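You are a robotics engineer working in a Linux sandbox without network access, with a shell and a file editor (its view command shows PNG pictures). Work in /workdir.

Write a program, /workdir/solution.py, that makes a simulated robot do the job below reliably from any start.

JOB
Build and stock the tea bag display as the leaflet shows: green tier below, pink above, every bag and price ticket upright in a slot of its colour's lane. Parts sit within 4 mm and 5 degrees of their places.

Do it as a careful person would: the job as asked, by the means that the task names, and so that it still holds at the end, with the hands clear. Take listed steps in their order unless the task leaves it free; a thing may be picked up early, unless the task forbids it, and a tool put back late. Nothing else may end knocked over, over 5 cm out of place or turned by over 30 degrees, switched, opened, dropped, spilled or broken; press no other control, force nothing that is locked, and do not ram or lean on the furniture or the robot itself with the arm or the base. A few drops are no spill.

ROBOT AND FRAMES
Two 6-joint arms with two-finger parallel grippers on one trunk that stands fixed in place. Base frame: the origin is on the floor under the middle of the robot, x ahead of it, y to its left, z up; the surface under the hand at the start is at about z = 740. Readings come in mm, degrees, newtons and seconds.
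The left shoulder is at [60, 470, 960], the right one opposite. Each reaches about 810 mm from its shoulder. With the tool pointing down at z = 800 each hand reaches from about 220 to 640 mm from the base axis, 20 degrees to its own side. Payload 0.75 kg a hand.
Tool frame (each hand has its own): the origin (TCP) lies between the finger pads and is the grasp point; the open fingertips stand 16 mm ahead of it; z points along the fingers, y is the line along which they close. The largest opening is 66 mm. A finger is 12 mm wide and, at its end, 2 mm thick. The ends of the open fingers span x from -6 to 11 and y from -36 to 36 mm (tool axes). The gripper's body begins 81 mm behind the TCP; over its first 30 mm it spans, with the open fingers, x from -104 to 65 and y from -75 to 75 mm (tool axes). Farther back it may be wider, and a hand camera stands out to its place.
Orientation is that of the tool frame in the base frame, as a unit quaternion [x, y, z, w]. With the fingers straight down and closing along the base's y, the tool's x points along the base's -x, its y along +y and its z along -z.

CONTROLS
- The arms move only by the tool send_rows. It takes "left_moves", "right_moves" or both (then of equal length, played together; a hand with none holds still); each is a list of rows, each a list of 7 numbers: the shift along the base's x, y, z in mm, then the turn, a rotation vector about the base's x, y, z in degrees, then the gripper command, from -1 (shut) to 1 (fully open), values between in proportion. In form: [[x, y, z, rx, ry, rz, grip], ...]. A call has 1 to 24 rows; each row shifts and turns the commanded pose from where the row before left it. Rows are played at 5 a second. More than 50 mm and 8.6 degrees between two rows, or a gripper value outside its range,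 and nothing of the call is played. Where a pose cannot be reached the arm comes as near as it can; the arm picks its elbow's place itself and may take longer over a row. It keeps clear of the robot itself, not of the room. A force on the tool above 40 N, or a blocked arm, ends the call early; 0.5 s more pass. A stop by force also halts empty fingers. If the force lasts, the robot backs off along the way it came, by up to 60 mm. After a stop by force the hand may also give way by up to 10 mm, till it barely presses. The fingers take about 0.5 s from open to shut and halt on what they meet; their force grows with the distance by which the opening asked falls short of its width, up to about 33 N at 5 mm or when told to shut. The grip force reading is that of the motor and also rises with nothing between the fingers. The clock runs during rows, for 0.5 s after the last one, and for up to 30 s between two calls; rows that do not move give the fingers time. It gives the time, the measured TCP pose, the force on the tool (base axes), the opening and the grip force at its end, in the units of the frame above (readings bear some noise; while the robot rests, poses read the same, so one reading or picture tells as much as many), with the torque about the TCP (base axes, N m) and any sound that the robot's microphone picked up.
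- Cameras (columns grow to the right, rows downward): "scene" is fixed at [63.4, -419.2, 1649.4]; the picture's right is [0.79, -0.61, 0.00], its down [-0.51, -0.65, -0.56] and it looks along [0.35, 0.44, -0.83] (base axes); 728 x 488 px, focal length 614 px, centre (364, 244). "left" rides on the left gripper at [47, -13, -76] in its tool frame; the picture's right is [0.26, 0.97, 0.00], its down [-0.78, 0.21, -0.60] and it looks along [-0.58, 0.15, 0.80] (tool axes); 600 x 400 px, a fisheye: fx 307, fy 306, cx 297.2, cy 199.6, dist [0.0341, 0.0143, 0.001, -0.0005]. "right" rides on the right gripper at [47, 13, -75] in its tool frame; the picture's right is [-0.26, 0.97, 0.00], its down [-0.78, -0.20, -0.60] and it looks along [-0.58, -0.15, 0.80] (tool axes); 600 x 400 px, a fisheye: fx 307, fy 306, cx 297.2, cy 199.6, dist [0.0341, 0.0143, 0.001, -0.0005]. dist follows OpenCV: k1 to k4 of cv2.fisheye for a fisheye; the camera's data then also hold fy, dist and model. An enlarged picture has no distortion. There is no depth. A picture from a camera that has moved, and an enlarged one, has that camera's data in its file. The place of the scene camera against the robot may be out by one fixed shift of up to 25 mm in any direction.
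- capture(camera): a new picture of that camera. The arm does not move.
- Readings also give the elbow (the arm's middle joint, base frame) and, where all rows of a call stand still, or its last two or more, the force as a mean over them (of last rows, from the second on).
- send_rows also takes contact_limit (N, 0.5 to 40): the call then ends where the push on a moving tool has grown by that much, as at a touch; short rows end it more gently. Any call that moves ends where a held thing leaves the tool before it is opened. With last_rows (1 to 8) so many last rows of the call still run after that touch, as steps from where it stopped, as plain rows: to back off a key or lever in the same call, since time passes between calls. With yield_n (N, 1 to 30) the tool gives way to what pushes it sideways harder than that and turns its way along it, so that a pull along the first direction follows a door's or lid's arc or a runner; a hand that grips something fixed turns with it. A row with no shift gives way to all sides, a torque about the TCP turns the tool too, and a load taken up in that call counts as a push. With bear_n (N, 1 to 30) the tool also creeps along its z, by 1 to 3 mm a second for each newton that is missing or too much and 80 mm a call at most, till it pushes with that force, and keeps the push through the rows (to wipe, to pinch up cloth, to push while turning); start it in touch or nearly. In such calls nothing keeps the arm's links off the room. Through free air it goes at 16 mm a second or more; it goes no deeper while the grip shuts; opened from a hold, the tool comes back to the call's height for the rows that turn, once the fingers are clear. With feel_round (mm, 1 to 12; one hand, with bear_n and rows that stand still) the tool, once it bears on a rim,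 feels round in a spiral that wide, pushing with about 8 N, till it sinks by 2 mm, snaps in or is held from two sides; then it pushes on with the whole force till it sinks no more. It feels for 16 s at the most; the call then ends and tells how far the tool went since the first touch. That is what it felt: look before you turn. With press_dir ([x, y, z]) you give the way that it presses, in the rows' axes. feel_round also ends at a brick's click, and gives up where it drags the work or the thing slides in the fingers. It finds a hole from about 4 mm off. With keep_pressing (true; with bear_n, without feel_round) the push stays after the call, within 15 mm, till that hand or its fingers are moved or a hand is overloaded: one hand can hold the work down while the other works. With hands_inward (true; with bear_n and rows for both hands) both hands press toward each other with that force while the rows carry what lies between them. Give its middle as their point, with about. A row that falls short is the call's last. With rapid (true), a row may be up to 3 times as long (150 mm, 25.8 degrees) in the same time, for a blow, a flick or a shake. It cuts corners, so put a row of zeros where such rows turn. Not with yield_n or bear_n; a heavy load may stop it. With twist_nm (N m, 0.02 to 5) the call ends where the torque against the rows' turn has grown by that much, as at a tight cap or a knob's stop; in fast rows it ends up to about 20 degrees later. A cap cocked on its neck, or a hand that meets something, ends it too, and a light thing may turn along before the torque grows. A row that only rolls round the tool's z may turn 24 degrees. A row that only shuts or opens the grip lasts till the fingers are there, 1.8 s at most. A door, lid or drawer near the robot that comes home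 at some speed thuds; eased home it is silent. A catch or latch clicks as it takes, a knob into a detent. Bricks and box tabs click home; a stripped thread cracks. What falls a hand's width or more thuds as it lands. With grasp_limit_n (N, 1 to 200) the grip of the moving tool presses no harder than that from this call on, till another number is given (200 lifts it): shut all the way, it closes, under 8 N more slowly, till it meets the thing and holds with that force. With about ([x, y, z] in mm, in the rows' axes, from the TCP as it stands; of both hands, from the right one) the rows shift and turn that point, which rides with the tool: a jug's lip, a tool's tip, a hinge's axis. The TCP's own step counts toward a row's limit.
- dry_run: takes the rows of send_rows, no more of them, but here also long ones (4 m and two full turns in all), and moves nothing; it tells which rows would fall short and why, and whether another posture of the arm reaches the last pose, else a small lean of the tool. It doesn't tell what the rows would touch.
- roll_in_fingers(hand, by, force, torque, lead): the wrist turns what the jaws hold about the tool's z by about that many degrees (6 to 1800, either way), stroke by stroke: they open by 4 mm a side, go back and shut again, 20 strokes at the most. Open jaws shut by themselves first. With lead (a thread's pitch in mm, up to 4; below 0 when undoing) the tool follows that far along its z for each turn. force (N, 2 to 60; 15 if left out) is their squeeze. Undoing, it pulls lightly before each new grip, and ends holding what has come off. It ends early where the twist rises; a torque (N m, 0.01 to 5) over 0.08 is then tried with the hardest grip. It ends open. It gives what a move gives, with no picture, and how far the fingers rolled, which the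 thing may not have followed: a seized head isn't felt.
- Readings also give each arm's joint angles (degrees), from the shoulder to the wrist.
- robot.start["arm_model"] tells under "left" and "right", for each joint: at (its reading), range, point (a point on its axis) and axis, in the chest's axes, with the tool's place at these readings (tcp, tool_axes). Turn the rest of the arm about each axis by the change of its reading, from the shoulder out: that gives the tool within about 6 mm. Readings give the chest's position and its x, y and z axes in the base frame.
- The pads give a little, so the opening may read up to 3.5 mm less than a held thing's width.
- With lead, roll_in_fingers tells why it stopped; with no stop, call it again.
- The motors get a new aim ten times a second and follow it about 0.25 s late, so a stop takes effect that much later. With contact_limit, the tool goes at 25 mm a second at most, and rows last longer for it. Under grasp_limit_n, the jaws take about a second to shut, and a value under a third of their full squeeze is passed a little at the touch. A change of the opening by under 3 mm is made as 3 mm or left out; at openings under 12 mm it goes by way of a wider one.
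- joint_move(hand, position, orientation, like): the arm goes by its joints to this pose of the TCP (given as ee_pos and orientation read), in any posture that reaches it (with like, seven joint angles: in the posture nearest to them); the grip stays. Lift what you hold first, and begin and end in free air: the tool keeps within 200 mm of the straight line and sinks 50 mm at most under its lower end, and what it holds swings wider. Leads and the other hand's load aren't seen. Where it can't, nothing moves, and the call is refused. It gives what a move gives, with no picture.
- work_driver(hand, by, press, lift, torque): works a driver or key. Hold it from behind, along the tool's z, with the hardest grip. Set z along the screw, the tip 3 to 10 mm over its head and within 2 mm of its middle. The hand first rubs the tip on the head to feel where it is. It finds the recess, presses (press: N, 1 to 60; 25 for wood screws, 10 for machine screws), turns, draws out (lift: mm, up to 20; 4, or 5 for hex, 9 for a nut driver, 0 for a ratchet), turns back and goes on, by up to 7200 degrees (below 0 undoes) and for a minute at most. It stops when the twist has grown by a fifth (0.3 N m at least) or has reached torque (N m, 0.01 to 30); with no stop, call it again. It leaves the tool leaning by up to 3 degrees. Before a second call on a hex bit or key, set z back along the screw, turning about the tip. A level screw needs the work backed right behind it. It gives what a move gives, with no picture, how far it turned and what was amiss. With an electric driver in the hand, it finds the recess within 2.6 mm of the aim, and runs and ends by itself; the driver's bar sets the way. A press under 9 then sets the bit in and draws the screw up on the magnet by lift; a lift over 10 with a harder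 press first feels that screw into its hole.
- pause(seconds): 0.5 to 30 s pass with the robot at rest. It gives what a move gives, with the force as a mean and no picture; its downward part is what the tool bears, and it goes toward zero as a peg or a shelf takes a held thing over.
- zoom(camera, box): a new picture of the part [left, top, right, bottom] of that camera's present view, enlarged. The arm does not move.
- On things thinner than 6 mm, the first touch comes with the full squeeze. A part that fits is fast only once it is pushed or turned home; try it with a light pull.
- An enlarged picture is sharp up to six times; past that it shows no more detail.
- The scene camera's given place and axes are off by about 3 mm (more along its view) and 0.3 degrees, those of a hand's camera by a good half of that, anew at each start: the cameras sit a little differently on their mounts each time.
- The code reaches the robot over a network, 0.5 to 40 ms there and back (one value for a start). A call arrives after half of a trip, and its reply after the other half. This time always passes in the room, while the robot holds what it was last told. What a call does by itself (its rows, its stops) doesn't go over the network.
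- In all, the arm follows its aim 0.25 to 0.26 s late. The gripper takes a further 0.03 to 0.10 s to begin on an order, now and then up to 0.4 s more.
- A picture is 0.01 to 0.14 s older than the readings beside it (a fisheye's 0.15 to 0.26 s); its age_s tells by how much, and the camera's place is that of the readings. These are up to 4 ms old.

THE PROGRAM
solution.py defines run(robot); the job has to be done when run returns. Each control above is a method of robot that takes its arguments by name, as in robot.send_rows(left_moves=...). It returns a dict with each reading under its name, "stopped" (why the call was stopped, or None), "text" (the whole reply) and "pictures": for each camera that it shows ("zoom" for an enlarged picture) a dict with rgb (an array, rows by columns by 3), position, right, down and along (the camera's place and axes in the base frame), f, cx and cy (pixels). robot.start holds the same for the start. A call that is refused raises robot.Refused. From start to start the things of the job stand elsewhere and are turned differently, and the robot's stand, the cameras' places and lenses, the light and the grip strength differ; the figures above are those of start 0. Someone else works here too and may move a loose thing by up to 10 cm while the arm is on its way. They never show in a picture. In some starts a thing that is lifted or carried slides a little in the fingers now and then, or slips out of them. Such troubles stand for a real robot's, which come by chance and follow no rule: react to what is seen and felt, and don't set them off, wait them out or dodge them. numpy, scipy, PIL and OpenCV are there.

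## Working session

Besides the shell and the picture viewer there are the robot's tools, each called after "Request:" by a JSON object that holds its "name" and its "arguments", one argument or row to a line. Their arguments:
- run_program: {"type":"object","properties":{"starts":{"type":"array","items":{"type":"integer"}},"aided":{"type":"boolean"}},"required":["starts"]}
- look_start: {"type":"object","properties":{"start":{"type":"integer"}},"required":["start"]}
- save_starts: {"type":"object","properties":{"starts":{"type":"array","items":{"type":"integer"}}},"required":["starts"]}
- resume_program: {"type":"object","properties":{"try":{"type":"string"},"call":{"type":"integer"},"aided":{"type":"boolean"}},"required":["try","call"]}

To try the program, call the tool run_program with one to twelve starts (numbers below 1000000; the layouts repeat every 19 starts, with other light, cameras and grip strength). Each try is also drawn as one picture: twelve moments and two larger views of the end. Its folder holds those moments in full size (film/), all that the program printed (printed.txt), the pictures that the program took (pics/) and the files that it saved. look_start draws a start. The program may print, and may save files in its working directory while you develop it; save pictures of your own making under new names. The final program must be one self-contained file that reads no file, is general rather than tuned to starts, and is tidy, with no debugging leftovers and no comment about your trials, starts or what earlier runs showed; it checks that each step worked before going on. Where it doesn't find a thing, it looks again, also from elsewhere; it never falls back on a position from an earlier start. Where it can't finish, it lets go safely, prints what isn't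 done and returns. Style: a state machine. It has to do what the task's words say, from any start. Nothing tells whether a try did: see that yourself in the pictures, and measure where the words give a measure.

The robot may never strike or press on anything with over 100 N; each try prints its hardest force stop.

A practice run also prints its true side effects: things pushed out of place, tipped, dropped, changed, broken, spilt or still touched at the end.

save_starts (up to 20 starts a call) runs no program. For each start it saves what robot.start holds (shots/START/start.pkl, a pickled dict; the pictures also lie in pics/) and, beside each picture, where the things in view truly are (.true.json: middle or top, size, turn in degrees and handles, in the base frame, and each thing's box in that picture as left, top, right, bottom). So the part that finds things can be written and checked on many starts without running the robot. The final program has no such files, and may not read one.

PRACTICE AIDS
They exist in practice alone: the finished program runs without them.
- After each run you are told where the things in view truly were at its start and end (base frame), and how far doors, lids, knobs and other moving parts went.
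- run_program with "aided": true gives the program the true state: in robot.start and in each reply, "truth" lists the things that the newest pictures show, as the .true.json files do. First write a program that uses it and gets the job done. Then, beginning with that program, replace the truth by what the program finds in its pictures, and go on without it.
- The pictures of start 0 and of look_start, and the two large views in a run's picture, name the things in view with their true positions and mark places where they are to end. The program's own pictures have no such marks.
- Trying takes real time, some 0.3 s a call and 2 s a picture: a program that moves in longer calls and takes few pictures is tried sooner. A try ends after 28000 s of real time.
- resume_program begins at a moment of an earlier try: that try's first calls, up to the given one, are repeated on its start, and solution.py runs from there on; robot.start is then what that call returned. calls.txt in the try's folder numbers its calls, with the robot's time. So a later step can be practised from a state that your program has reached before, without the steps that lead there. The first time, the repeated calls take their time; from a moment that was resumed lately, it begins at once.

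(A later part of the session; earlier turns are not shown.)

```bash
cd /workdir && cat src/c_parts.py src/d_arm.py
```

```text
# ---------------------------------------------------------------- the things (x to the back, y to the left)

TABLE_Z = 740.0
LANES = {"red": 83.0, "yellow": 0.0, "blue": -83.0}
TAGS = tuple(LANES)
SOCKETS = [(x, y) for y in (145.0, -145.0) for x in (50.0, -50.0)]
STOREY = 139.0
ON_TABLE = np.array([1, 1, 0, 0, 0, 0.4])


@dataclass(frozen=True)
class Kind:
    """How one kind of part is handled. Its faces are pinched, along its own x.

    `swivel` is how far it may turn in the fingers when it catches, `nudges` are the shifts (x, y) tried then,
    and `caught` are the ways (y, z, lean) in which it can come to rest on the rim of its seat.
    """

    name: str
    grip_height: float
    thickness: float
    opening: float
    squeeze: float
    rise: float
    aim: float
    press: float
    play: tuple
    room: float = 2.5
    steepest: float = 50.0
    twist: float = 0.0
    offsets: tuple = (0,)
    spins: tuple = (0,)
    leans: tuple = (0,)
    swivel: float = 1.5
    nudges: tuple = ((0, 0), (0, 0), (0, 1.5), (0, -1.5), (1.5, 0), (-1.5, 0))
    caught: tuple = ()


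BAG = Kind("tea bag", grip_height=100, thickness=8, opening=28, squeeze=14, rise=35, aim=1.4, press=-2,
           play=(1.2, 1.0, 0.5, 0.4, 0.8, 1.5), leans=(0, 5), swivel=6,
           nudges=((0, 0), (0, 0), (0, 4), (0, -4), (0, 8), (0, -8)), caught=((16, 12, 20), (-16, 12, -20)))
POST = Kind("post", grip_height=125, thickness=20, opening=38, squeeze=20, rise=38, aim=1.1, press=5,
            play=(0.3, 0.3, 0.5, 0.7, 0.7, 0), spins=tuple(range(0, 360, 20)))
TICKET = Kind("price ticket", grip_height=46, thickness=2.3, opening=34, squeeze=30, rise=28, aim=0.7, press=1,
              play=(0.3, 0.5, 0.5, 0.3, 4, 1.2), room=-4, steepest=34, twist=2, leans=(0, 4, 8, 13),
              caught=((4, 6, 13), (-4, 6, -13)))
TIER = Kind("tier", grip_height=44, thickness=30, opening=43, squeeze=200, rise=32, aim=1.2, press=4,
            play=(1, 1, 0.7, 0.3, 0.3, 0.4), steepest=45, offsets=(0, 11, -11, 72, -72, 83, -83),
            caught=((0, 9, 3.5), (0, 9, -3.5), (0, 18, 0)))


class Thing(Body):
    """A part, or a holder of parts. Its hull is what the hands and their loads keep clear of."""

    def __init__(self, name, shape, hull, marks=(), kind=None, colour=None):
        super().__init__(name, shape, np.eye(4))
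        self.hull, self.marks, self.kind, self.colour = hull, list(marks), kind, colour
        self.seats, self.seat, self.checked, self.found, self.redone = [], None, False, False, 0

    def __str__(self):
        return self.name if self.colour is None else f"{self.colour} {self.name}"

    @property
    def opening(self):
        return self.kind.opening if self.seat is None else self.seat.opening

    def stance(self):
        """The pose in which it is picked up: the fingers set a ticket upright in its slot."""
        if self.seat is None or self.kind is not TICKET:
            return self.world()
        lean, pivot = rotvec((inverse(self.seat.world()) @ self.world())[:3, :3])[1], UP * self.seat.depth / 2
        return self.world() @ pose(pivot, turn("y", -lean)) @ pose(-pivot)

    def family(self):
        return [self] + [t for seat in self.seats if seat.part for t in seat.part.family()]

    def all_marks(self):
        """The colours to look for, with what stands on it; a tier on top hides all else."""
        parts = [seat for seat in self.seats if seat.part]
        for seat in parts:
            if seat.kind is TIER:
                return [(x, y, z + STOREY, *rest) for x, y, z, *rest in seat.part.all_marks()]
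        return self.marks + [mark for seat in parts for mark in part_marks(seat.kind, *seat.place[:3, 3])]

    def set_found(self, found):
        for member in self.family():
            member.found = found

    def root(self):
        return self if self.parent is None else self.parent.root()

    def sit_on(self, seat):
        if self.seat is not None:
            self.seat.part = None
        self.seat, self.checked = seat, False
        if seat is not None:
            seat.part = self

    def add_seat(self, kind, place, depth, colour=None, opening=None, play=None):
        self.seats.append(Seat(self, kind, pose(place), depth, opening or kind.opening, colour, play or kind.play))


@dataclass(eq=False)
class Seat:
    """A place for one part: on a holder, or on the table. The fingers have room for `opening` there."""

    holder: Thing
    kind: Kind
    place: np.ndarray
    depth: float
    opening: float
    colour: str = None
    play: tuple = None
    part: Thing = None

    def world(self):
        return self.place if self.holder is None else self.holder.world() @ self.place

    stance = world

    def suits(self, part):
        return part.kind is self.kind and part.colour == self.colour

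    def errors(self):
        """How far (mm, degrees) the part's middle is from where it should be."""
        off, middle = inverse(self.world()) @ self.part.world(), self.part.hull.middle
        return norm(apply(off, middle) - middle), lean_of(off) if self.kind is POST else norm(rotvec(off[:3, :3]))

    def holds_well(self):
        shift, angle = self.errors()
        return shift < 12 if self.holder is None else shift < 3.3 and angle < 4

    def filled(self):
        return self.part is not None and self.suits(self.part) and self.part.checked


def block(half_x, half_y, top):
    return Shape().box((-half_x, half_x), (-half_y, half_y), (0, top), "hidden", False).done()


def make_tier(colour):
    shape = Shape()
    for x, y in SOCKETS:
        shape.cylinder(x, y, 15.55, (17.9 if colour == "green" else 0, 40), colour)
        if colour == "green":
            shape.cylinder(x, y, 14.5, (0, 17.9), "black", False)
    for side in (1, -1):
        shape.box((side * 52, side * 63.95), (-131.9, 131.9), (15.3, 28.5), colour)
        shape.box((-40, 40), (side * 130, side * 149.9), (14.8, 28.9), colour)
    shape.box((-53, 53), (-131, 131), (18, 22), colour, False)
    if colour == "green":  # its back takes on the colour of what lies behind it
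        shape.box((63, 64.4), (-132, 132), (15, 28.3), "hidden", False)
    for lane, y in LANES.items():
        shape.box((-9.4, 9.4), (y - 29.9, y + 29.9), (22.2, 41.9), lane)
        for side in (1, -1):
            shape.box((side * 12, side * 38), (y - 40, y + 40), (22, 42), colour, False)
        if colour == "pink":
            shape.box((-64.1, -53), (y - 29.3, y + 29.3), (28.5, 39.8), colour)
        else:
            shape.box((-64.4, -63), (y - 31, y + 31), (15, 28.8), "hidden", False)
    marks = [(0, y + along, 42, (lane,), 2) for lane, y in LANES.items() for along in (-18, 0, 18)]
    marks += [(x, y, 30, (colour,), 1) for x in (-57, -25, 25, 57) for y in (-140, -83, 0, 83, 140)]
    tier = Thing("tier", shape.done(), block(65.5, 160.5, 43), marks, TIER, colour)
    for x in (25, -25):
        for lane, y in LANES.items():
            tier.add_seat(BAG, (x, y, 22.5), 19.5, lane)
    if colour == "green":
        for x, y in SOCKETS:
            tier.add_seat(POST, (x, y, 22), 18)
        tier.add_seat(TIER, (0, 0, STOREY), 18, "pink")
    else:
        for lane, y in LANES.items():
            tier.add_seat(TICKET, (-58.5, y, 29), 11, lane, opening=9.5)
    return tier


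def part_shape(kind, colour):
    if kind is BAG:
        shape = Shape().box((-3.9, 3.9), (-20.7, 20.7), (78.3, 103.5), colour)
        shape.box((-1, 1), (-35, 35), (0, 100), "white", False)
        return shape.box((-6, 6), (-30, 30), (0, 65), "white", False).done()
    if kind is POST:
        return Shape().cylinder(0, 0, 10.05, (3, 132), colour).done()
    return Shape().box((-1.15, 1.15), (-24.6, 24.6), (0, 44), colour).done()


def make_part(kind):
    if kind is BAG:
        hull = Shape().box((-8, 8), (-36, 36), (0, 70), "hidden").box((-1.5, 1.5), (-36, 36), (70, 102), "hidden")
        hull.box((-4, 4), (-21, 21), (78, 106), "hidden").done()
    elif kind is POST:
        hull = Shape().cylinder(0, 0, 10, (0, 135), "hidden").done()
    else:
        hull = block(1.5, 25, 44)
    return Thing(kind.name, part_shape(kind, "white"), hull, kind=kind)


def part_marks(kind, x, y, z):
    """What a part that stands at (x, y, z) on a holder looks like, whatever its colour."""
    if kind is BAG:
        return [(x, y + side, z + 100, TAGS, 1) for side in (-12, 12)]
    if kind is POST:
        return [(x, y, z + height, ("white",), 1) for height in (45, 90, 130)]
    return [(x, y + side, z + height, TAGS, 0.5) for side in (-18, 0, 18) for height in (24, 40)]


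def make_caddy():
    shape = Shape().box((-135.7, 135.7), (-46.3, 46.3), (0, 1), "white")
    places = (np.arange(6) - 2.5) * 46
    for x in places:
        shape.box((x - 13, x + 13), (-40.3, 40.3), (1, 23.6), "white")
    marks = [(x, y, 12, ("white",), 0.25) for x in places for y in (-36, 36)]
    caddy = Thing("caddy", shape.done(), block(136, 46, 26), marks)
    for x in places:
        caddy.add_seat(BAG, (x, 0, 6), 20)
    return caddy


def make_post_stand():
    shape = Shape().box((-45, 45), (-45, 45), (0, 8), "brown", False)
    places = [(x, y) for x in (-24, 24) for y in (-24, 24)]
    for x, y in places:
        shape.cylinder(x, y, 16, (0, 32), "brown", False)
    marks = [(x, y, 10, ("brown",), 0.4) for x in (-42, 0, 42) for y in (-42, 0, 42)]
    marks += [(x, y, 138, ("white",), -0.5) for x, y in ((-55, 0), (55, 0), (0, 55), (0, -55), (0, 0))]
    stand = Thing("post stand", shape.done(), block(45, 45, 32), marks)
    for x, y in places:
        stand.add_seat(POST, (x, y, 8), 24)
    return stand


def make_ticket_stand():
    shape = Shape().box((-58, 58), (-34, 34), (0, 6), "brown", False)
    places = (-44, 0, 44)
    for x in places:
        shape.box((x - 5, x + 5), (-29, 29), (0, 18), "brown", False)
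    marks = [(x, y, 30, ("brown",), 0.5) for x in places for y in (-38, 38)]
    stand = Thing("ticket stand", shape.done(), block(58, 34, 19), marks)
    for x in places:
        stand.add_seat(TICKET, (x, 0, 6), 12, play=(2.5, 2, 0.5, 0.3, 5, 3))
    return stand


def make_leaflet():
    """The room taken by the leaflet, which leans back from its foot."""
    hull = Shape()
    for low in range(0, 320, 40):
        hull.box((low * 0.2, 140), (-225, 225), (low, low + 40), "hidden", False)
    return Thing("leaflet", None, hull.done())


# ---------------------------------------------------------------- the arms

class Trouble(Exception):
    """Something did not go as planned."""


def spin(axis, degrees):
    c, s = np.cos(np.radians(degrees)), np.sin(np.radians(degrees))
    if axis == "y":
        return np.array([[c, 0, s], [0, 1, 0], [-s, 0, c]])
    return np.array([[c, -s, 0], [s, c, 0], [0, 0, 1]])


class Linkage:
    """An arm's kinematics. Joints: swing, shoulder, elbow, forearm, wrist, roll.

    `errors` are those of the six joints' zeros, the shoulder's place and the three lengths.
    """

    USED = [0, 1, 3, 4, 5, 6]

    def __init__(self, start, side):
        model = start["arm_model"][side]
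        points, at = np.array(model["point"])[self.USED], np.array(model["at"])[self.USED]
        self.limits = np.array(model["range"])[self.USED]
        self.sign = float(np.sign(model["axis"][0][2]))
        self.shoulder = points[1] + start["chest position"]
        upper = points[2] - points[1]
        self.lengths = np.array([norm(upper), norm(points[4] - points[2]), norm(model["tcp"] - points[4])])
        outward = upper @ spin("z", self.sign * at[0])[:, 0]
        self.kink = np.degrees(np.arctan2(outward, upper[2])) - at[1]
        self.errors = np.zeros(12)

    def chain(self, joints):
        """Shoulder, elbow, wrist and TCP; the tool's pose; the joints' axes."""
        q, lengths = joints + self.errors[:6], self.lengths + self.errors[9:]
        base = spin("z", self.sign * q[0])
        fore = base @ spin("y", q[1] + q[2]) @ spin("z", self.sign * q[3])
        tool = fore @ spin("y", q[4]) @ spin("z", self.sign * q[5])
        links = np.array([base @ spin("y", q[1] + self.kink)[:, 2], fore[:, 2], tool[:, 2]]) * lengths[:, None]
        points = np.cumsum(np.vstack([self.shoulder + self.errors[6:9], links]), 0)
        axes = np.array([self.sign * UP, base[:, 1], base[:, 1], self.sign * fore[:, 2], fore[:, 1],
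                         self.sign * tool[:, 2]])
        return points, pose(points[3], tool), axes

    def forward(self, joints):
        return self.chain(joints)[1]

    def solve(self, tool):
        """Joint angles with the elbow up and the wrist bent downward, or None if out of reach."""
        upper, fore, last = self.lengths + self.errors[9:]
        wrist = tool[:3, 3] - tool[:3, 2] * last - self.shoulder - self.errors[6:9]
        bend = (wrist @ wrist - upper ** 2 - fore ** 2) / (2 * upper * fore)
        if abs(bend) >= 1:
            return None
        bend = np.arccos(bend)
        swing = np.degrees(np.arctan2(wrist[1], wrist[0]))
        lean = np.degrees(np.arccos(wrist[2] / norm(wrist)) - np.arctan2(fore * np.sin(bend), upper + fore * np.cos(bend)))
        rest = (spin("z", swing) @ spin("y", lean + np.degrees(bend))).T @ tool[:3, :3]
        forearm, roll = np.degrees([np.arctan2(rest[1, 2], rest[0, 2]), np.arctan2(rest[2, 1], -rest[2, 0])])
        return np.array([self.sign * swing, lean - self.kink, np.degrees(bend) + self.kink, self.sign * forearm,
                         np.degrees(np.arccos(np.clip(rest[2, 2], -1, 1))), self.sign * roll]) - self.errors[:6]

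    def slack(self, joints):
        """Degrees to the nearest joint limit or singular posture."""
        if joints is None:
            return -np.inf
        return min((joints - self.limits[:, 0]).min(), (self.limits[:, 1] - joints).min(),
                   (joints[2] - self.kink - 14) / 2, (joints[4] - 15) / 3, (100 - abs(joints[3])) / 3)


class Arm(Body):
    """One arm with its hand and camera. The errors of its linkage are learnt from every picture."""

    unknowns = 12
    ERROR_SPREAD = [1.5, 0.6, 0.6, 3.5, 2.0, 3.5, 4, 2, 1.5, 2, 2, 1]
    HAND_SPREAD = np.array([0.4, 0.4, 0.5, 0.13, 0.13, 0.13])
    PLAY = np.array([0.3, 0.78, 0.5, 0.16, 0.16, 0.32])
    LEARNING = np.array([0.6, 0.7, 0.35, 0.3, 0.2, 0.4])

    def __init__(self, robot, side, belief):
        self.robot, self.side, self.belief = robot, side, belief
        self.nominal, self.link = Linkage(robot.start, side), Linkage(robot.start, side)
        self.outward = -self.link.sign
        reading = self.reading(robot.start)
        self.joints, self.opening = self.nominal.solve(reading), robot.start[f"{side}_opening"]
        super().__init__(f"{side} arm", None, reading)
        picture = robot.start["pictures"][side]
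        self.gains, self.mount = white_balance(picture["rgb"]), inverse(reading) @ camera_pose(picture)
        belief.add(self, self.ERROR_SPREAD)
        self.hand = belief.add(Body(f"{side} hand", None, np.eye(4), self), self.HAND_SPREAD)
        self.camera = belief.add(Body(f"{side} camera", None, self.mount, self.hand), [1.3] * 3 + [0.17] * 3)
        self.command, self.grip, self.stopped = reading, 1.0, None
        self.sides, self.extra_lag = np.ones(6), np.zeros((2, 6))
        self.load = None

    def state(self):
        return self.link.errors

    def set_state(self, state, step):
        self.link.errors = state + step
        self.pose = self.link.forward(self.joints)

    def own_twists(self):
        points, _, axes = self.link.chain(self.joints)
        axes, links = np.radians(axes), np.diff(points, axis=0)
        shifts = np.vstack([np.eye(3), links / np.linalg.norm(links, axis=1)[:, None]])
        return np.block([[np.cross(points[[0, 0, 1, 2, 2, 2]], axes), axes], [shifts, np.zeros((6, 3))]]).T

    def reading(self, reply):
        return pose(reply[f"{self.side}_ee_pos"], Rotation.from_quat(reply[f"{self.side}_orientation"]).as_matrix())

    def tool(self):
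        return self.hand.world()

    def joints_for(self, tool):
        return self.link.solve(tool @ inverse(self.hand.pose))

    def view(self):
        picture = self.robot.capture(camera=self.side)["pictures"][self.side]
        self._stand_at(pose(self.nominal.forward(self.joints)[:3, 3], (camera_pose(picture) @ inverse(self.mount))[:3, :3]))
        return View(picture, self.gains, self.camera, np.eye(4))

    def _stand_at(self, reading):
        before, joints = self.pose, self.nominal.solve(reading)
        self.joints = self.joints if joints is None else joints
        self.pose = self.link.forward(self.joints)
        step = gap(before, self.pose)
        keep = np.exp(-(norm(step[:3]) + 3 * norm(step[3:])) / 120)
        self.hand.pose = pose(self.hand.pose[:3, 3] * keep, from_rotvec(rotvec(self.hand.pose[:3, :3]) * keep))
        self.belief.fade(self.hand, keep)
        self.belief.loosen(self.hand, self.HAND_SPREAD * np.sqrt(1 - keep ** 2))

    def holds(self, part):
        return 0.6 * part.kind.thickness < self.opening < part.kind.thickness + 2

    def take(self, reply):
        self._stand_at(self.reading(reply))
        self.opening, self.stopped = reply[f"{self.side}_opening"], reply["stopped"]
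        if self.stopped:
            self.command = self.nominal.forward(self.joints + self._lag(self.joints, self.sides * 0))

    def _lag(self, joints, sides):
        """How far a joint's command has to lead it, against friction and weight."""
        points, tool, axes = self.nominal.chain(joints)
        levers = np.linalg.norm(points[1:3, :2] - points[0, :2], axis=1)
        hanging = axes @ np.cross(UP, tool[:3, 2])
        sag = np.array([0, levers[1] / 390, (levers[1] - levers[0]) / 480, 0.5 * hanging[3], 0.3 * hanging[4], 0])
        return self.PLAY * sides - sag + np.where(sides > 0, *self.extra_lag) * np.abs(sides)

    def _send(self, rows, **options):
        self.take(self.robot.send_rows(**{f"{self.side}_moves": [list(map(float, r)) for r in rows]}, **options))
        if self.stopped:
            raise Trouble(f"the {self.name} was stopped: {self.stopped}")
        if self.load is not None and not self.holds(self.load):
            raise Trouble(f"the {self.load} has left the fingers")

    def jump(self, joints):
        """A move by the joints through free air."""
        self.sides = np.sign(joints - self.joints)
        self.command = self.nominal.forward(joints + self._lag(joints, self.sides))
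        self.sync()

    def sync(self):
        """Rows are relative, so the robot's command drifts; this sets it outright."""
        place, rot = self.command[:3, 3], Rotation.from_matrix(self.command[:3, :3])
        like = np.insert(self.nominal.solve(self.command), 2, 0.0)
        self.take(self.robot.joint_move(hand=self.side, position=place.tolist(), orientation=rot.as_quat().tolist(),
                                        like=like.tolist()))

    def line(self, start, goal):
        """Joint angles along the straight line between two tool poses, or None if out of reach."""
        step = gap(start, goal)
        count = int(max(norm(step[:3]) / 12, norm(step[3:]) / 4)) + 2
        path = [self.joints_for(moved(start, step * t)) for t in np.linspace(0, 1, count)]
        if min(self.link.slack(q) for q in path[1:]) < 0.6 or path[0] is None:
            return None
        return np.array(path) if np.abs(np.diff(path, axis=0)).max() < 30 else None

    def _timed(self, path, pace):
        """Joint angles for the rows of one stretch: slow at both ends, at most `pace` mm a row."""
        tools = [self.nominal.forward(q) for q in path]
        steps = np.array([gap(a, b) for a, b in zip(tools, tools[1:])])
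        lengths = np.max([np.linalg.norm(steps[:, :3], axis=1), 6 * np.linalg.norm(steps[:, 3:], axis=1),
                          3 * np.abs(np.diff(path, axis=0)).max(1)], axis=0)
        along = np.r_[0, np.cumsum(lengths + 1e-9)]
        for count in itertools.count(1):
            rank = np.arange(count)
            sizes = np.minimum(np.minimum(1.5 * 2.5 ** rank, 0.25 * 2.2 ** rank[::-1]), pace)
            if sizes.sum() >= along[-1] and count > 3:
                marks = np.cumsum(sizes) / sizes.sum() * along[-1]
                return np.column_stack([np.interp(marks, along, column) for column in path.T])

    def follow(self, stretches, pace=36, free=True):
        """Moves along joint paths, leading each joint by its lag."""
        targets = np.vstack([self.joints] + [self._timed(path, pace) for path in stretches])
        commands, held, moving = [], self.nominal.solve(self.command), np.ptp(targets, axis=0) > 0.06
        for before, target in zip(targets, targets[1:]):
            sides = np.where(moving & (target != before), np.sign(target - before), self.sides)
            if not commands and (sides != self.sides).any():
                commands.append(np.where(moving, before + self._lag(before, sides), held))
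            self.sides = sides
            commands.append(np.where(moving, target + self._lag(target, sides), held))
        rows = []
        for joints in commands:
            command = self.nominal.forward(np.clip(joints, *self.link.limits.T))
            step = gap(self.command, command)
            count = int(max(norm(step[:3]) / 49, norm(step[3:]) / 8.5)) + 1
            rows += [[*step / count, self.grip]] * count
            self.command = command
        for part in np.array_split(rows, (len(rows) + 23) // 24):
            self._send(part)
        if free:
            lead = np.clip(targets[-1] - self.joints, -0.5, 0.5) * moving * self.LEARNING
            self.extra_lag[(self.sides < 0) * 1, np.arange(6)] += lead
            self.extra_lag = np.clip(self.extra_lag, -0.8, 0.8)

    def move(self, goal, pace=12, free=True):
        """Takes the tool straight to a pose."""
        path = self.line(self.tool(), goal)
        if path is None:
            raise Trouble(f"the {self.name} cannot reach")
        self.follow([path], pace, free)

    def miss(self, goal, point):
        """How far a point (tool axes) is from where the goal pose would put it."""
        return apply(self.tool(), point) - apply(goal, point)

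    def settle(self, goal, point=(0, 0, 0), within=1.0, tries=6):
        """Moves to a pose through free air and corrects until the point is in place."""
        short = np.zeros(3)
        for tried in range(tries):
            allowed = within * (1 + 0.12 * tried)
            if norm(self.miss(goal, point) * (1, 1, 0.3)) < allowed and norm(gap(self.tool(), goal)[3:]) < allowed:
                return
            self.move(goal)
            before, short = short, gap(self.tool(), goal)[:3]
            if tried > 1 and min(norm(before), norm(short)) > 6 and before @ short > 0:
                raise Trouble(f"something holds up the {self.name}")

    def set_opening(self, opening):
        grip = opening / 33 - 1
        if abs(grip - self.grip) > 0.01:
            self.grip = grip
            self._send([[0] * 6 + [grip]])

    def shut(self, squeeze):
        self.grip = -1.0
        self._send([[0] * 6 + [-1]] * 3, grasp_limit_n=squeeze)
```

```bash
cd /workdir && cat src/e_plan.py src/f_sight.py
```

```text
# ---------------------------------------------------------------- keeping clear

def skin(low, high, spacing):
    """Points all over the surface of a box."""
    axes = [np.linspace(a, b, int(np.ceil((b - a) / spacing)) + 1) for a, b in zip(low, high)]
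    grid = np.stack(np.meshgrid(*axes, indexing="ij"), -1).reshape(-1, 3)
    return grid[(np.isclose(grid, low) | np.isclose(grid, high)).any(1)]


HAND_BODY = np.vstack([skin((-20, -75, -105), (20, 75, -81), 19), skin((20, -26, -100), (65, 26, -75), 18),
                       skin((-106, -28, -150), (-20, 28, -103), 20), skin((-119, -28, -150), (-106, 28, -114), 19)])


def hand_points(opening):
    """Points on the gripper, in tool axes."""
    fingers = []
    for z in (16, 8, 0, -10, -20, -32, -44, -56, -68):
        grown, thick = min((16 - z) / 71, 1), min(2 + 0.4 * (16 - z), 25)
        for x in np.linspace(-6 - 24 * grown, 11 + 19 * grown, 2 + int(3 * grown)):
            fingers += [(x, side * (opening / 2 + y), z) for side in (1, -1) for y in (0, thick)]
    return np.vstack([fingers, HAND_BODY])


def hull_points(thing):
    hull = thing.hull
    if len(hull.cylinders):
        radius, angles = hull.cylinders[0, 2], np.arange(8) * np.pi / 4
        return np.array([(radius * np.cos(a), radius * np.sin(a), z)
                         for a in angles for z in np.linspace(hull.low[2], hull.high[2], 10)])
    return np.vstack([skin(low, high, 15) for low, high in zip(hull.lows, hull.highs)])


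def distances(things, points, radii=0.0, cap=30.0):
    """From each ball to the table or the nearest hull, up to a cap."""
    radii = np.broadcast_to(radii, len(points))
    nearest = np.minimum(points[:, 2] - TABLE_Z - radii, cap)
    for thing in things:
        hull, world = thing.hull, thing.world()
        half = np.abs(world[:3, :3]) @ (hull.high - hull.low) / 2 + cap
        off = np.abs(points - apply(world, hull.middle))
        near = np.flatnonzero((off - half).max(1) < radii)
        if len(near):
            local = apply(inverse(world), points[near])[:, None]
            out = np.maximum(hull.lows - local, local - hull.highs)
            if len(hull.cylinders):
                out[..., 0] = np.linalg.norm(local[..., :2], axis=-1) - hull.cylinders[:, 2]
                out[..., 1] = -np.inf
            apart = np.linalg.norm(np.maximum(out, 0), axis=-1) + np.minimum(out.max(-1), 0)
            nearest[near] = np.minimum(nearest[near], apart.min(1) - radii[near])
    return nearest


def clearances(arm, postures, points, things):
    """For each posture, how near the forearm and the points (tool axes) come to anything."""
    along = np.array([[0, 0.6, 0.4, 0], [0, 0.4, 0.6, 0], [0, 0.2, 0.8, 0], [0, 0, 1, 0], [0, 0, 0.7, 0.3]])
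    radii = np.r_[30, 30, 38, 42, 38, np.zeros(len(points))]
    chains = [arm.link.chain(q) for q in postures]
    balls = np.concatenate([np.vstack([along @ joints, apply(tool, points)]) for joints, tool, _ in chains])
    return distances(things, balls, np.tile(radii, len(chains))).reshape(len(chains), -1).min(1)


def sweep(start, goal):
    return np.linspace(start, goal, int(np.abs((goal - start) * (6, 6, 4, 2, 2, 2)).max() / 9) + 2)


def exits_from(arm, tool):
    """Ways out of a pose: none, straight ones, and a rise after which the shoulder lifts the arm."""
    home = unit((arm.link.shoulder - tool[:3, 3]) * (1, 1, 0))
    asides = [np.zeros(3)] + [way * far for way in (home, np.array([-1.0, 0, 0])) for far in (50, 110)]
    asides += [np.array([0, side * 70.0, 0]) for side in (1, -1)]
    heights = (0, 25, 45, 65, 90, 125, 170)
    lines = [arm.line(tool, shifted(tool, aside + UP * up)) for aside in asides for up in heights]
    lifts = [np.vstack([line, sweep(line[-1], line[-1] - (0, by, 0, 0, 0, 0))[1:]])
             for line in lines[:3] if line is not None for by in (7, 14, 22)]
    return [arm.joints_for(tool)[None]] + [line for line in lines[1:] if line is not None] + lifts


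def find_route(arm, goal, points, things):
    """Stretches of joint angles that take the tool to the goal pose, clear of all things."""
    ends = [arm.tool(), goal]
    if arm.link.slack(arm.joints_for(goal)) < 0.6:
        raise Trouble(f"the {arm.name} cannot reach")
    exits = [exits_from(arm, end) for end in ends]
    at_ends = clearances(arm, [ways[0][0] for ways in exits], points, things) - 1.0
    straight = arm.line(*ends)
    if straight is not None and norm(gap(*ends)[:3]) < 150:
        if clearances(arm, straight, points, things).min() >= min(*at_ends, 8):
            return [straight]

    @functools.cache
    def room(end, index):
        return clearances(arm, exits[end][index], points, things)

    def exit_clear(end, index, margin):
        return room(end, index).min() >= min(at_ends[end], margin, 8) and (index == 0 or room(end, index)[-1] >= margin)

    def length(pair):
        out, back = exits[0][pair[0]], exits[1][pair[1]]
        steps = np.diff([out[0], out[-1], back[-1], back[0]], axis=0) * (6, 5, 3, 1, 1, 1)
        return np.linalg.norm(steps, axis=1).sum() + 40 * np.count_nonzero(pair)

    pairs = sorted(itertools.product(*(range(len(ways)) for ways in exits)), key=length)
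    for margin, tries in ((22, 120), (10, 600), (4, 2000)):
        usable = (pair for pair in pairs if exit_clear(0, pair[0], margin) and exit_clear(1, pair[1], margin))
        for first, last in itertools.islice(usable, tries):
            across = sweep(exits[0][first][-1], exits[1][last][-1])
            ramp = np.arange(len(across)) * 2.0
            need = np.minimum(np.minimum(at_ends[0] + ramp + 99 * first, at_ends[1] + ramp[::-1] + 99 * last), margin)
            if all((clearances(arm, across[part], points, things) >= need[part]).all()
                   for part in (slice(None, None, 6), slice(None))):
                return [s for s in (exits[0][first], across, exits[1][last][::-1]) if len(s) > 1]
    raise Trouble(f"the {arm.name} finds no free way")


# ---------------------------------------------------------------- choosing a grip

@dataclass(frozen=True)
class Grip:
    """A pinch of a part's faces, with the wrist tilted to the arm's own side in their plane."""

    tilt: float
    camera_above: bool
    offset: float

    def in_part(self, kind, arm):
        down = turn("z", arm.outward * (90 if self.camera_above else -90)) @ np.diag([-1.0, 1, -1])
        return pose((0, self.offset, kind.grip_height), turn("x", -arm.outward * self.tilt) @ down)

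    def cost(self):
        view = ((self.tilt - 22) / 22) ** 2 if self.camera_above else 3 + (self.tilt / 25) ** 2
        return view + (max(self.tilt - 35, 0) / 7) ** 2 + (self.offset / 18) ** 2


def grips_for(kind):
    return [Grip(tilt, above, offset) for offset in kind.offsets for above in (True, False)
            for tilt in (0, 8, 15, 22, 28, 34, 40, 45, 50) if tilt <= kind.steepest]


def grip_costs(arm, spot, things=None):
    """For each grip: how ill it suits a part or a seat, and the best turn of the part's frame.

    A round part may be spun; a part that is picked up may be tipped towards the robot in its slot.
    """
    kind, grips, points = spot.kind, grips_for(spot.kind), hand_points(spot.opening)
    angles = list(itertools.product(kind.spins, kind.leans if isinstance(spot, Thing) else (0,)))
    turns = np.array([pose(rot=spin("z", about) @ spin("y", -lean)) for about, lean in angles])
    costs = np.full((len(grips), len(turns)), np.inf)
    for i, grip in enumerate(grips):
        found = []
        for j, (_, lean) in enumerate(angles):
            tool = spot.stance() @ turns[j] @ grip.in_part(kind, arm)
            postures = [arm.link.solve(t) for t in (tool, shifted(tool, UP * kind.rise))]
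            slack = min(arm.link.slack(q) for q in postures)
            if slack > 1.2:
                found.append((6 / slack + lean + (postures[0][3] / 60) ** 2 + (postures[0][5] / 200) ** 2, j, postures))
        for cost, j, postures in sorted(found, key=lambda f: f[0])[:None if things else 1]:
            if cost < costs[i].min():
                room = clearances(arm, postures, points, things).min() if things else 30.0
                costs[i, j] = cost + 16 / (room + 1 - kind.room) if room > kind.room else np.inf
    return costs.min(1), turns[costs.argmin(1)]


# ---------------------------------------------------------------- keeping track of the things

def agrees(tally, share=0.6, least=8):
    return tally[0] >= max(least, share * tally[1])


def disagrees(tally):
    return tally[1] >= 24 and tally[0] < 0.4 * tally[1]


class Table:
    """Everything on the table, and what the hands' cameras have shown of it."""

    IN_SEAT = np.array([0.5, 0.3, 0.1, 0.15, 0.3, 0.4])
    SLIDE = (0.2, 0.7, 5, 0.7, 0.3, 0.3)
    NARROW, WIDE = (3.5, 1.5), (10, 6, 3, 1.5)

    def __init__(self):
        self.belief = Belief()
        self.green, self.pink = make_tier("green"), make_tier("pink")
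        self.stores = [make_caddy(), make_caddy(), make_post_stand(), make_ticket_stand()]
        self.holders = [self.green, self.pink] + self.stores
        self.leaflet = make_leaflet()
        self.parts = []
        for holder in self.holders:
            self.belief.add(holder, ON_TABLE)
        for seat in (seat for store in self.stores for seat in store.seats):
            self.parts.append(self.belief.add(make_part(seat.kind), self.IN_SEAT))
            self.assume_seated(self.parts[-1], seat)

    def things(self, without=()):
        return [t for t in self.holders + self.parts + [self.leaflet] if t.found and t not in without]

    def missing(self):
        return [t for t in self.holders + self.parts if not t.found and t.parent is None]

    def lose(self, thing):
        """Notes that a thing is no longer where it was."""
        self.belief.put(thing, thing.world(), None, ON_TABLE)
        thing.sit_on(None)
        thing.set_found(False)

    def assume_seated(self, part, seat):
        part.sit_on(seat)
        self.belief.put(part, seat.place, seat.holder, self.IN_SEAT)

    def targets(self, view):
        eye = view.pose()[:3, 3]
        return [t for t in self.things() if t.shape is not None and len(t.shape.rims)
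                and norm(apply(t.world(), t.shape.middle) - eye) < 560 and view.may_show(t)]

    def look(self, arm):
        """Takes a picture and corrects the belief by it."""
        self.view = arm.view()
        self.register(arm)

    def register(self, arm):
        view, belief = self.view, self.belief
        targets = self.targets(view)
        fixed = [t for t in targets if t.parent is None]
        for holder in fixed:
            belief.loosen(holder, ON_TABLE * 0.08)
        doubt = min([norm(belief.doubt(t, arm.camera, t.place())) for t in fixed], default=0)
        before = belief.snapshot()
        if doubt > 4:
            self.tallies = self.fit_trusted(targets, self.WIDE, belief.swing(view, targets, min(doubt / 2, 9)))
        else:
            self.tallies = self.fit_trusted(targets, self.NARROW)
        if not agrees(self.tally(targets), 0.6):
            first, tallies, merit = belief.snapshot(), self.tallies, self.merit(targets)
            belief.restore(before)
            belief.loosen(arm.hand, arm.HAND_SPREAD * 2)
            for holder in fixed:
                belief.loosen(holder, ON_TABLE * 1.5)
            self.tallies = self.fit_trusted(targets, self.WIDE, belief.swing(view, targets, 4))
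            if self.merit(targets) < merit + 10:
                belief.restore(first)
                self.tallies = tallies
        for holder in fixed:
            self.follow_shove(holder)
        if arm.load is not None:
            self.follow_slide(arm.load)

    def follow_shove(self, holder):
        """The holders are light: a part that catches may have pushed one aside."""
        good, tested = self.tally(holder.family())
        if tested >= 60 and good < 0.85 * tested:
            self.refit(holder, ON_TABLE * 5, reaches=self.WIDE, share=0.75, gain=40)

    def follow_slide(self, part):
        """A held part may have slid down in the fingers."""
        before, tallies, height = self.belief.snapshot(), self.tallies, part.place()[2]
        slides = [np.array([0, 0, -down, 0, 0, 0]) for down in (0, 4, 8, 12)]
        self.refit(part, self.SLIDE, slides, UP * part.kind.grip_height, share=0.5, gain=6)
        if part.kind is not TIER and part.place()[2] > height - 2.5:
            self.belief.restore(before)
            self.tallies = tallies

    def fit_trusted(self, targets, reaches, guess=None):
        """Fits the last picture, leaving out the things that are not where they were."""
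        before = self.belief.snapshot()
        tallies = self.belief.fit([self.view], targets, reaches, guess)
        trusted = [t for t in targets if not disagrees(tallies[t])]
        if len(trusted) < len(targets):
            self.belief.restore(before)
            tallies.update(self.belief.fit([self.view], trusted, reaches, guess))
        return tallies

    def tally(self, things):
        return sum((self.tallies.get(t, 0) for t in things), np.zeros(2, int))

    def has_moved(self, holder):
        good, tested = self.tally(holder.family())
        return tested >= 60 and good < 0.45 * tested

    def merit(self, things):
        good, tested = self.tally(things)
        return 2 * good - tested + 20 * good / max(tested, 1)

    def refit(self, thing, spread, guesses=(np.zeros(6),), pivot=None, reaches=(4, 2, 1.5), share=0.6, least=8,
              gain=-np.inf):
        """Lets one thing move in the last picture, from each guess. True if it then lies on its edges.

        The new pose is kept only if its merit is higher by `gain`.
        """
        family, before, tallies = thing.family(), self.belief.snapshot(), self.tallies
        best = (self.merit(family) + gain, tallies, before)
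        for guess in guesses:
            self.belief.restore(before)
            self.belief.loosen(thing, spread, pivot)
            state = np.zeros(len(self.belief.cov))
            state[thing.columns] = guess
            self.tallies = tallies | self.belief.fit([self.view], family, reaches, state)
            if agrees(self.tally(family), share, least) and self.merit(family) > best[0]:
                best = (self.merit(family), self.tallies, self.belief.snapshot())
        self.tallies = best[1]
        self.belief.restore(best[2])
        return agrees(self.tally(family), share, least)

    def recheck(self, part, just_set=True):
        """Measures anew, in the last picture, how a part stands. False if it does not show there."""
        if part.parent is None:
            return self.refit(part, ON_TABLE * 3, reaches=self.WIDE, share=0.55)
        farthest = 0 if part.kind is not TICKET else 20 if part.parent in self.stores else 10
        leans = sorted(range(-farthest, farthest + 1, 5), key=abs)
        guesses = [np.array([0, 0, 0, 0, lean - rotvec(part.pose[:3, :3])[1], 0]) for lean in leans]
        self.refit(part, part.seat.play, guesses, share=0.45)
        if just_set and not agrees(self.tally([part]), 0.7):
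            self.try_riding_high(part)
        return agrees(self.tally([part]), 0.45)

    def try_riding_high(self, part):
        """A part may have caught on the rim of its seat."""
        seat, before, tallies = part.seat, self.belief.snapshot(), self.tallies
        best = (self.merit(part.family()) + 12, tallies, before)
        for y, z, lean in part.kind.caught:
            self.belief.restore(before)
            self.belief.put(part, seat.place @ pose((0, y, z), turn("x", lean)), seat.holder, seat.play)
            self.tallies = tallies
            fits = self.refit(part, (0, 4, 2, 0.6 + abs(lean) / 8, 0, 0), pivot=UP * part.kind.grip_height,
                              reaches=(6, 3, 1.5), share=0.7, least=20)
            height = gap(seat.place, part.pose)[2]
            if fits and abs(height - z) < 0.25 * seat.depth and self.merit(part.family()) > best[0]:
                best = (self.merit(part.family()), self.tallies, self.belief.snapshot())
        self.tallies = best[1]
        self.belief.restore(best[2])

    def doubt_grip(self, part):
        """Allows for a held part having shifted and turned in the fingers."""
        self.belief.loosen(part, (0, 1.2, 1, part.kind.swivel, 0, 0), UP * part.kind.grip_height)

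    def find(self, thing):
        return self.find_seated(thing) or (thing in self.holders and self.locate(thing))

    def find_seated(self, part):
        """Tries a lost part in each empty seat that the last picture shows."""
        fits, before = [], self.belief.snapshot()
        seats = [seat for holder in self.holders if holder.found for seat in holder.seats]
        for seat in (seat for seat in seats if seat.kind is part.kind and seat.part is None):
            part.set_found(True)
            self.assume_seated(part, seat)
            self.tallies[part] = np.zeros(2, int)
            if self.view.may_show(part) and self.recheck(part) and agrees(self.tallies[part], 0.7, 14):
                fits.append((self.merit([part]), seat, self.belief.snapshot()))
            self.belief.restore(before)
            part.sit_on(None)
        part.set_found(bool(fits))
        if fits:
            _, seat, after = max(fits, key=lambda fit: fit[0])
            self.belief.restore(after)
            part.sit_on(seat)
        return part.found

    def locate(self, holder):
        """Searches the last picture for a holder that stands on the table, first where it was last."""
        view, family, store = self.view, holder.family(), holder in self.stores
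        enough = 0.65 if store or len(family) == 1 else 0.4
        x, y = view.on_level(view.centre, TABLE_Z)[:2]
        places = [(1, holder.pose)] if view.may_show(holder) and lean_of(holder.pose) < 0.1 else []
        places += candidates([view], holder.all_marks(), (x - 260, x + 260, y - 300, y + 300), np.arange(-60, 61, 4), 3)
        for score, place in places:
            if score < enough or distances(self.things(family), place[None, :3, 3] + UP * 20)[0] < 15:
                continue
            before = self.belief.snapshot()
            self.belief.put(holder, place, None, ON_TABLE * 25)
            for thing in family:
                thing.found = True
                if thing.kind in (BAG, TICKET) and not thing.checked:
                    self.read_colour(thing)
            tallies = self.belief.fit([view], self.targets(view), (12, 8, 4, 2))
            own = [tallies.get(t, np.zeros(2)) for t in family if len(t.shape.rims)]
            if store:
                fits = agrees(sum(own), 0.7, min(34, 11 * len(own))) and all(agrees(tally, 0.4, 4) for tally in own)
            else:
                fits = agrees(sum(own), 0.7, 60)
            if fits:
                self.tallies.update(tallies)
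                return True
            self.belief.restore(before)
            holder.set_found(False)
        return False

    def read_colour(self, part):
        spots = skin((-6, -14, part.kind.grip_height - 6), (6, 14, part.kind.grip_height + 2), 3)
        pixels = self.view.project(apply(part.world(), spots))
        part.colour = max(TAGS, key=lambda colour: self.view.share_at(pixels, MATERIALS.index(colour)).sum())
        part.shape = part_shape(part.kind, part.colour)
```

```bash
cd /workdir && sed -n 1,260p src/g_job.py
```

```text
# ---------------------------------------------------------------- the job

@dataclass(eq=False)
class Task:
    """One part's way to one seat. The turns are those of the part's frame at either end."""

    arm: Arm
    part: Thing
    seat: Seat
    grip: Grip
    turns: tuple
    cost: float
    origin: Seat
    jams: int = 0
    setbacks: int = 0


class Costs:
    """What the grips cost at each place, worked out when first asked for."""

    RELAY = 9.0

    def __init__(self, table, arms, failures):
        self.table, self.arms, self.failures = table, arms, failures

    @functools.cache
    def at(self, arm, spot, careful, part):
        if not careful:
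            return grip_costs(arm, spot)
        without = [part] + ([spot.part] if isinstance(spot, Seat) else [])
        return grip_costs(arm, spot, self.table.things(without))

    def direct(self, part, seat, careful=(True, True), source=None, arms=None):
        tasks = []
        for arm in arms or self.arms:
            ends = [self.at(arm, spot, care, part if care else None) for spot, care in zip((source or part, seat), careful)]
            grips = grips_for(part.kind)
            failed = [task.grip for task in self.failures if task.arm is arm and task.seat is seat]
            total = ends[0][0] + ends[1][0] + [grip.cost() + 4 * (len(failed) + failed.count(grip)) for grip in grips]
            i = int(total.argmin())
            tasks.append(Task(arm, part, seat, grips[i], (ends[0][1][i], ends[1][1][i]), total[i], part.seat))
        return min(tasks, key=lambda task: task.cost)

    def route(self, part, seat, careful=(True, True)):
        """The cost of the best way and its first leg: direct, or by a free seat that both hands reach."""
        task = self.direct(part, seat, careful)
        best = (task.cost, task)
        for relay in seat.holder.seats if task.cost > self.RELAY else ():
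            if relay.kind is seat.kind and relay.part is None and relay is not seat:
                first = self.direct(part, relay, careful)
                cost = first.cost + self.RELAY + self.direct(part, seat, careful[1:] * 2, relay).cost
                best = min(best, (cost, first), key=lambda way: way[0])
        return best


class Job:
    """The state machine. Each state does one step, checks it and returns the next state."""

    OVERVIEWS = [(420, 130), (520, 190), (460, 340), (530, 440), (450, 520), (340, 230), (490, 90), (560, 300), (480, 600), (350, 420)]
    HOVERS = (15, 11, 8)
    PATIENCE = 12
    INSPECTIONS = {1: ("green", 0), 4: ("pink", -50)}

    def __init__(self, robot):
        self.robot, self.table = robot, Table()
        self.belief = self.table.belief
        self.arms = [Arm(robot, side, self.belief) for side in HANDS]
        self.away, self.inspected, self.failures = set(), set(), []
        self.step, self.setbacks, self.given_up = 0, 0, False
        self.task = self.waiting = self.second_leg = None
        self.front = self.back = self.stack = None

    def run(self, state):
        while state is not None:
            try:
                state = state()
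            except (Trouble, self.robot.Refused) as trouble:
                print(f"Setback: {trouble}")
                self.setbacks += 1
                state = self.recover if self.setbacks <= self.PATIENCE else None if self.given_up else self.give_up
        self.report()

    # ------------------------------------------------------------ moving about

    def rest_pose(self, arm):
        return pose((270, arm.outward * 500, 1080)) @ Grip(22, True, 0).in_part(TIER, arm)

    def travel(self, arm, goal):
        """Takes the tool, with its load, to a pose; the other arm makes room first."""
        for other in self.away - {arm}:
            self.rest(other)
        self.away.add(arm)
        arm.sync()
        points, load = hand_points(arm.opening), arm.load.family() if arm.load else []
        if load:
            outline = hull_points(arm.load)
            points = np.vstack([points, apply(arm.load.pose, outline - UP * 6 * (outline[:, 2:] < 1))])
        arm.follow(find_route(arm, goal, points, self.table.things(load)), 30 if load else 42)

    def rest(self, arm):
        self.travel(arm, self.rest_pose(arm))
        self.away.remove(arm)

    def viewpoint(self, arm, goals):
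        """Looks from the first of these poses that is in reach and clear of everything."""
        for goal in goals:
            joints = arm.joints_for(goal)
            if arm.link.slack(joints) > 2 and clearances(arm, [joints], hand_points(66), self.table.things())[0] > 12:
                self.travel(arm, goal)
                arm.set_opening(66)
                self.table.look(arm)
                return True
        return False

    def overview(self, arm, x, y, heights=(1000, 970, 940, 910, 1050)):
        if self.viewpoint(arm, [pose((x, y, z)) @ Grip(32, True, 0).in_part(TIER, arm) for z in heights]):
            for thing in self.table.missing():
                if self.table.find(thing) and thing.seat is not None:
                    self.judge(thing.seat)

    def back_off(self, arm):
        """Takes the tool straight up, as far as it can go."""
        for rise in (35, 25, 15):
            if arm.line(arm.tool(), shifted(arm.tool(), UP * rise)) is not None:
                return arm.move(shifted(arm.tool(), UP * rise))

    # ------------------------------------------------------------ states: what to do

    def survey(self):
        for arm in self.arms:
            arm.jump(arm.joints_for(self.rest_pose(arm)))
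        for arm in self.arms:
            for x, y in self.OVERVIEWS[:5]:
                self.overview(arm, x, arm.outward * y)
        return self.choose

    def search(self):
        """Looks for what is missing: first where it was last, then all over the table."""
        thing = self.table.missing()[0]
        x, y = thing.place()[:2]
        free = sorted((arm for arm in self.arms if arm.load is None), key=lambda arm: -arm.outward * y)
        near = [(arm, x + ahead, y + arm.outward * aside, (910, 940, 970, 1000, 1050))
                for arm in free for ahead, aside in ((0, 20), (-70, 80), (60, 80), (0, -60)) if x > 0]
        far = [(arm, x, arm.outward * y) for arm in free for x, y in self.OVERVIEWS[::-1]]
        for spot in near + far:
            self.overview(*spot)
            if thing.found:
                return self.choose
        print(f"The {thing} was not found.")
        return self.give_up

    def stages(self):
        """The seats to fill, step by step as on the leaflet."""
        green, pink = self.table.green, self.table.pink
        steps = [(green, BAG), (green, POST), (green, TIER), (pink, BAG), (pink, TICKET)]
        return [[seat for seat in tier.seats if seat.kind is kind] for tier, kind in steps]

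    def choose(self):
        if self.table.missing():
            return self.search
        if self.front is None:
            self.lay_out()
        built = all(seat.filled() for seat in self.stages()[1])
        if not self.front.filled() or not (self.back.filled() or built):
            return self.choose_swap
        for step, seats in enumerate(self.stages()):
            if not all(seat.filled() for seat in seats):
                self.step = step
                self.task = self.next_task([seat for seat in seats if not seat.filled()])
                return self.approach
            if step in self.INSPECTIONS and step not in self.inspected:
                self.inspected.add(step)
                return functools.partial(self.inspect, *self.INSPECTIONS[step])
        return self.finish

    def lay_out(self):
        """The display is built where the pink tier lies, in reach of both arms; that one waits behind."""
        table = self.table
        table.leaflet.pose, table.leaflet.found = pose(table.green.place() + (88, 0, 0)), True
        x = table.pink.place()[0]

        def free_place(x, wanted):
            outline = hull_points(table.green)
            outline = outline[outline[:, 2] > 10]
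            for y in sorted(np.arange(-150, 151, 3) + table.pink.place()[1], key=lambda y: abs(y - wanted)):
                points = outline + (x, y, TABLE_Z + 20) - UP * 10
                if distances([t for store in table.stores for t in store.family()], points).min() > 13:
                    return flat_pose(x, y, TABLE_Z, 0)
            raise Trouble("no room for the tiers")

        self.front = Seat(None, TIER, free_place(x, 0), 0, TIER.opening, "green")
        self.back = Seat(None, TIER, free_place(x + 144, 0), 0, TIER.opening, "pink")
        self.stack = Seat(None, TIER, shifted(self.front.place, UP * 40), 0, TIER.opening, "pink")

    def choose_swap(self):
        """One hand holds the pink tier aside while the other brings the green one to the front."""
        table, costs = self.table, Costs(self.table, self.arms, self.failures)
        if len(table.green.family()) > 1 and not self.front.filled():
            self.front.place = table.green.world()
            table.green.sit_on(self.front)
            self.judge(self.front)
            return self.choose
        if self.waiting and self.front.filled():
            self.task, self.waiting = self.waiting, None
            return self.carry
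        if self.waiting:
            self.rest(self.waiting.arm)
            free = [arm for arm in self.arms if arm is not self.waiting.arm]
            self.task = costs.direct(table.green, self.front, arms=free)
        elif self.front.filled():
            self.task = costs.direct(table.pink, self.back)
        elif self.back.filled():
            self.task = costs.direct(table.green, self.front)
        else:
            ways = []
            for one, other in (self.arms, self.arms[::-1]):
                rest = costs.direct(table.green, self.front, (True, False), arms=[other]).cost
                direct, by_stack = (costs.direct(table.pink, seat, (True, False), arms=[one])
                                    for seat in (self.back, self.stack))
                onward = costs.direct(table.pink, self.back, (False, False), self.stack).cost
                ways += [(rest + direct.cost, direct), (rest + by_stack.cost + onward, by_stack)]
            self.task = self.waiting = min(ways, key=lambda way: way[0])[1]
        return self.approach

    def next_task(self, seats):
        costs, kind = Costs(self.table, self.arms, self.failures), seats[0].kind
        if self.second_leg:
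            (part, seat), self.second_leg = self.second_leg, None
            return costs.direct(part, seat)
        for seat in seats:
            if seat.part is not None and seat.suits(seat.part):
                return costs.direct(seat.part, seat)
        every = [seat for stage in self.stages() for seat in stage]
        later = [seat for seat in every if seat.kind is kind and not seat.filled()]
        parts = [p for p in self.table.parts + [self.table.pink] if p.kind is kind and not (p.seat in every and p.seat.filled())]
        table = np.array([[min(costs.route(part, seat, (seat in seats, False))[0], 1e3) if seat.suits(part) else 1e6
                           for seat in later] for part in parts])
        pairs = [(parts[i], later[j]) for i, j in zip(*linear_sum_assignment(table)) if later[j] in seats]
        ways = [(*costs.route(part, seat), seat) for part, seat in pairs if seat.part is None]

        def urgency(way):
            cost, task, seat = way
            upright = lean_of(task.turns[0]) < 1
            return (np.isfinite(cost), task.seat is not seat, seat.place[0, 3], upright, task.grip.tilt > 34,
                    task.arm in self.away, cost)

        cost, task, seat = max(ways, key=urgency)
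        if task.seat is not seat:
            self.second_leg = (task.part, seat)
        return task

    # ------------------------------------------------------------ states: one part's way

    def grasp_pose(self, above=0.0):
        task = self.task
        return task.part.stance() @ task.turns[0] @ pose(UP * above) @ task.grip.in_part(task.part.kind, task.arm)

    def seated_pose(self, above=0.0, twist=0.0):
```

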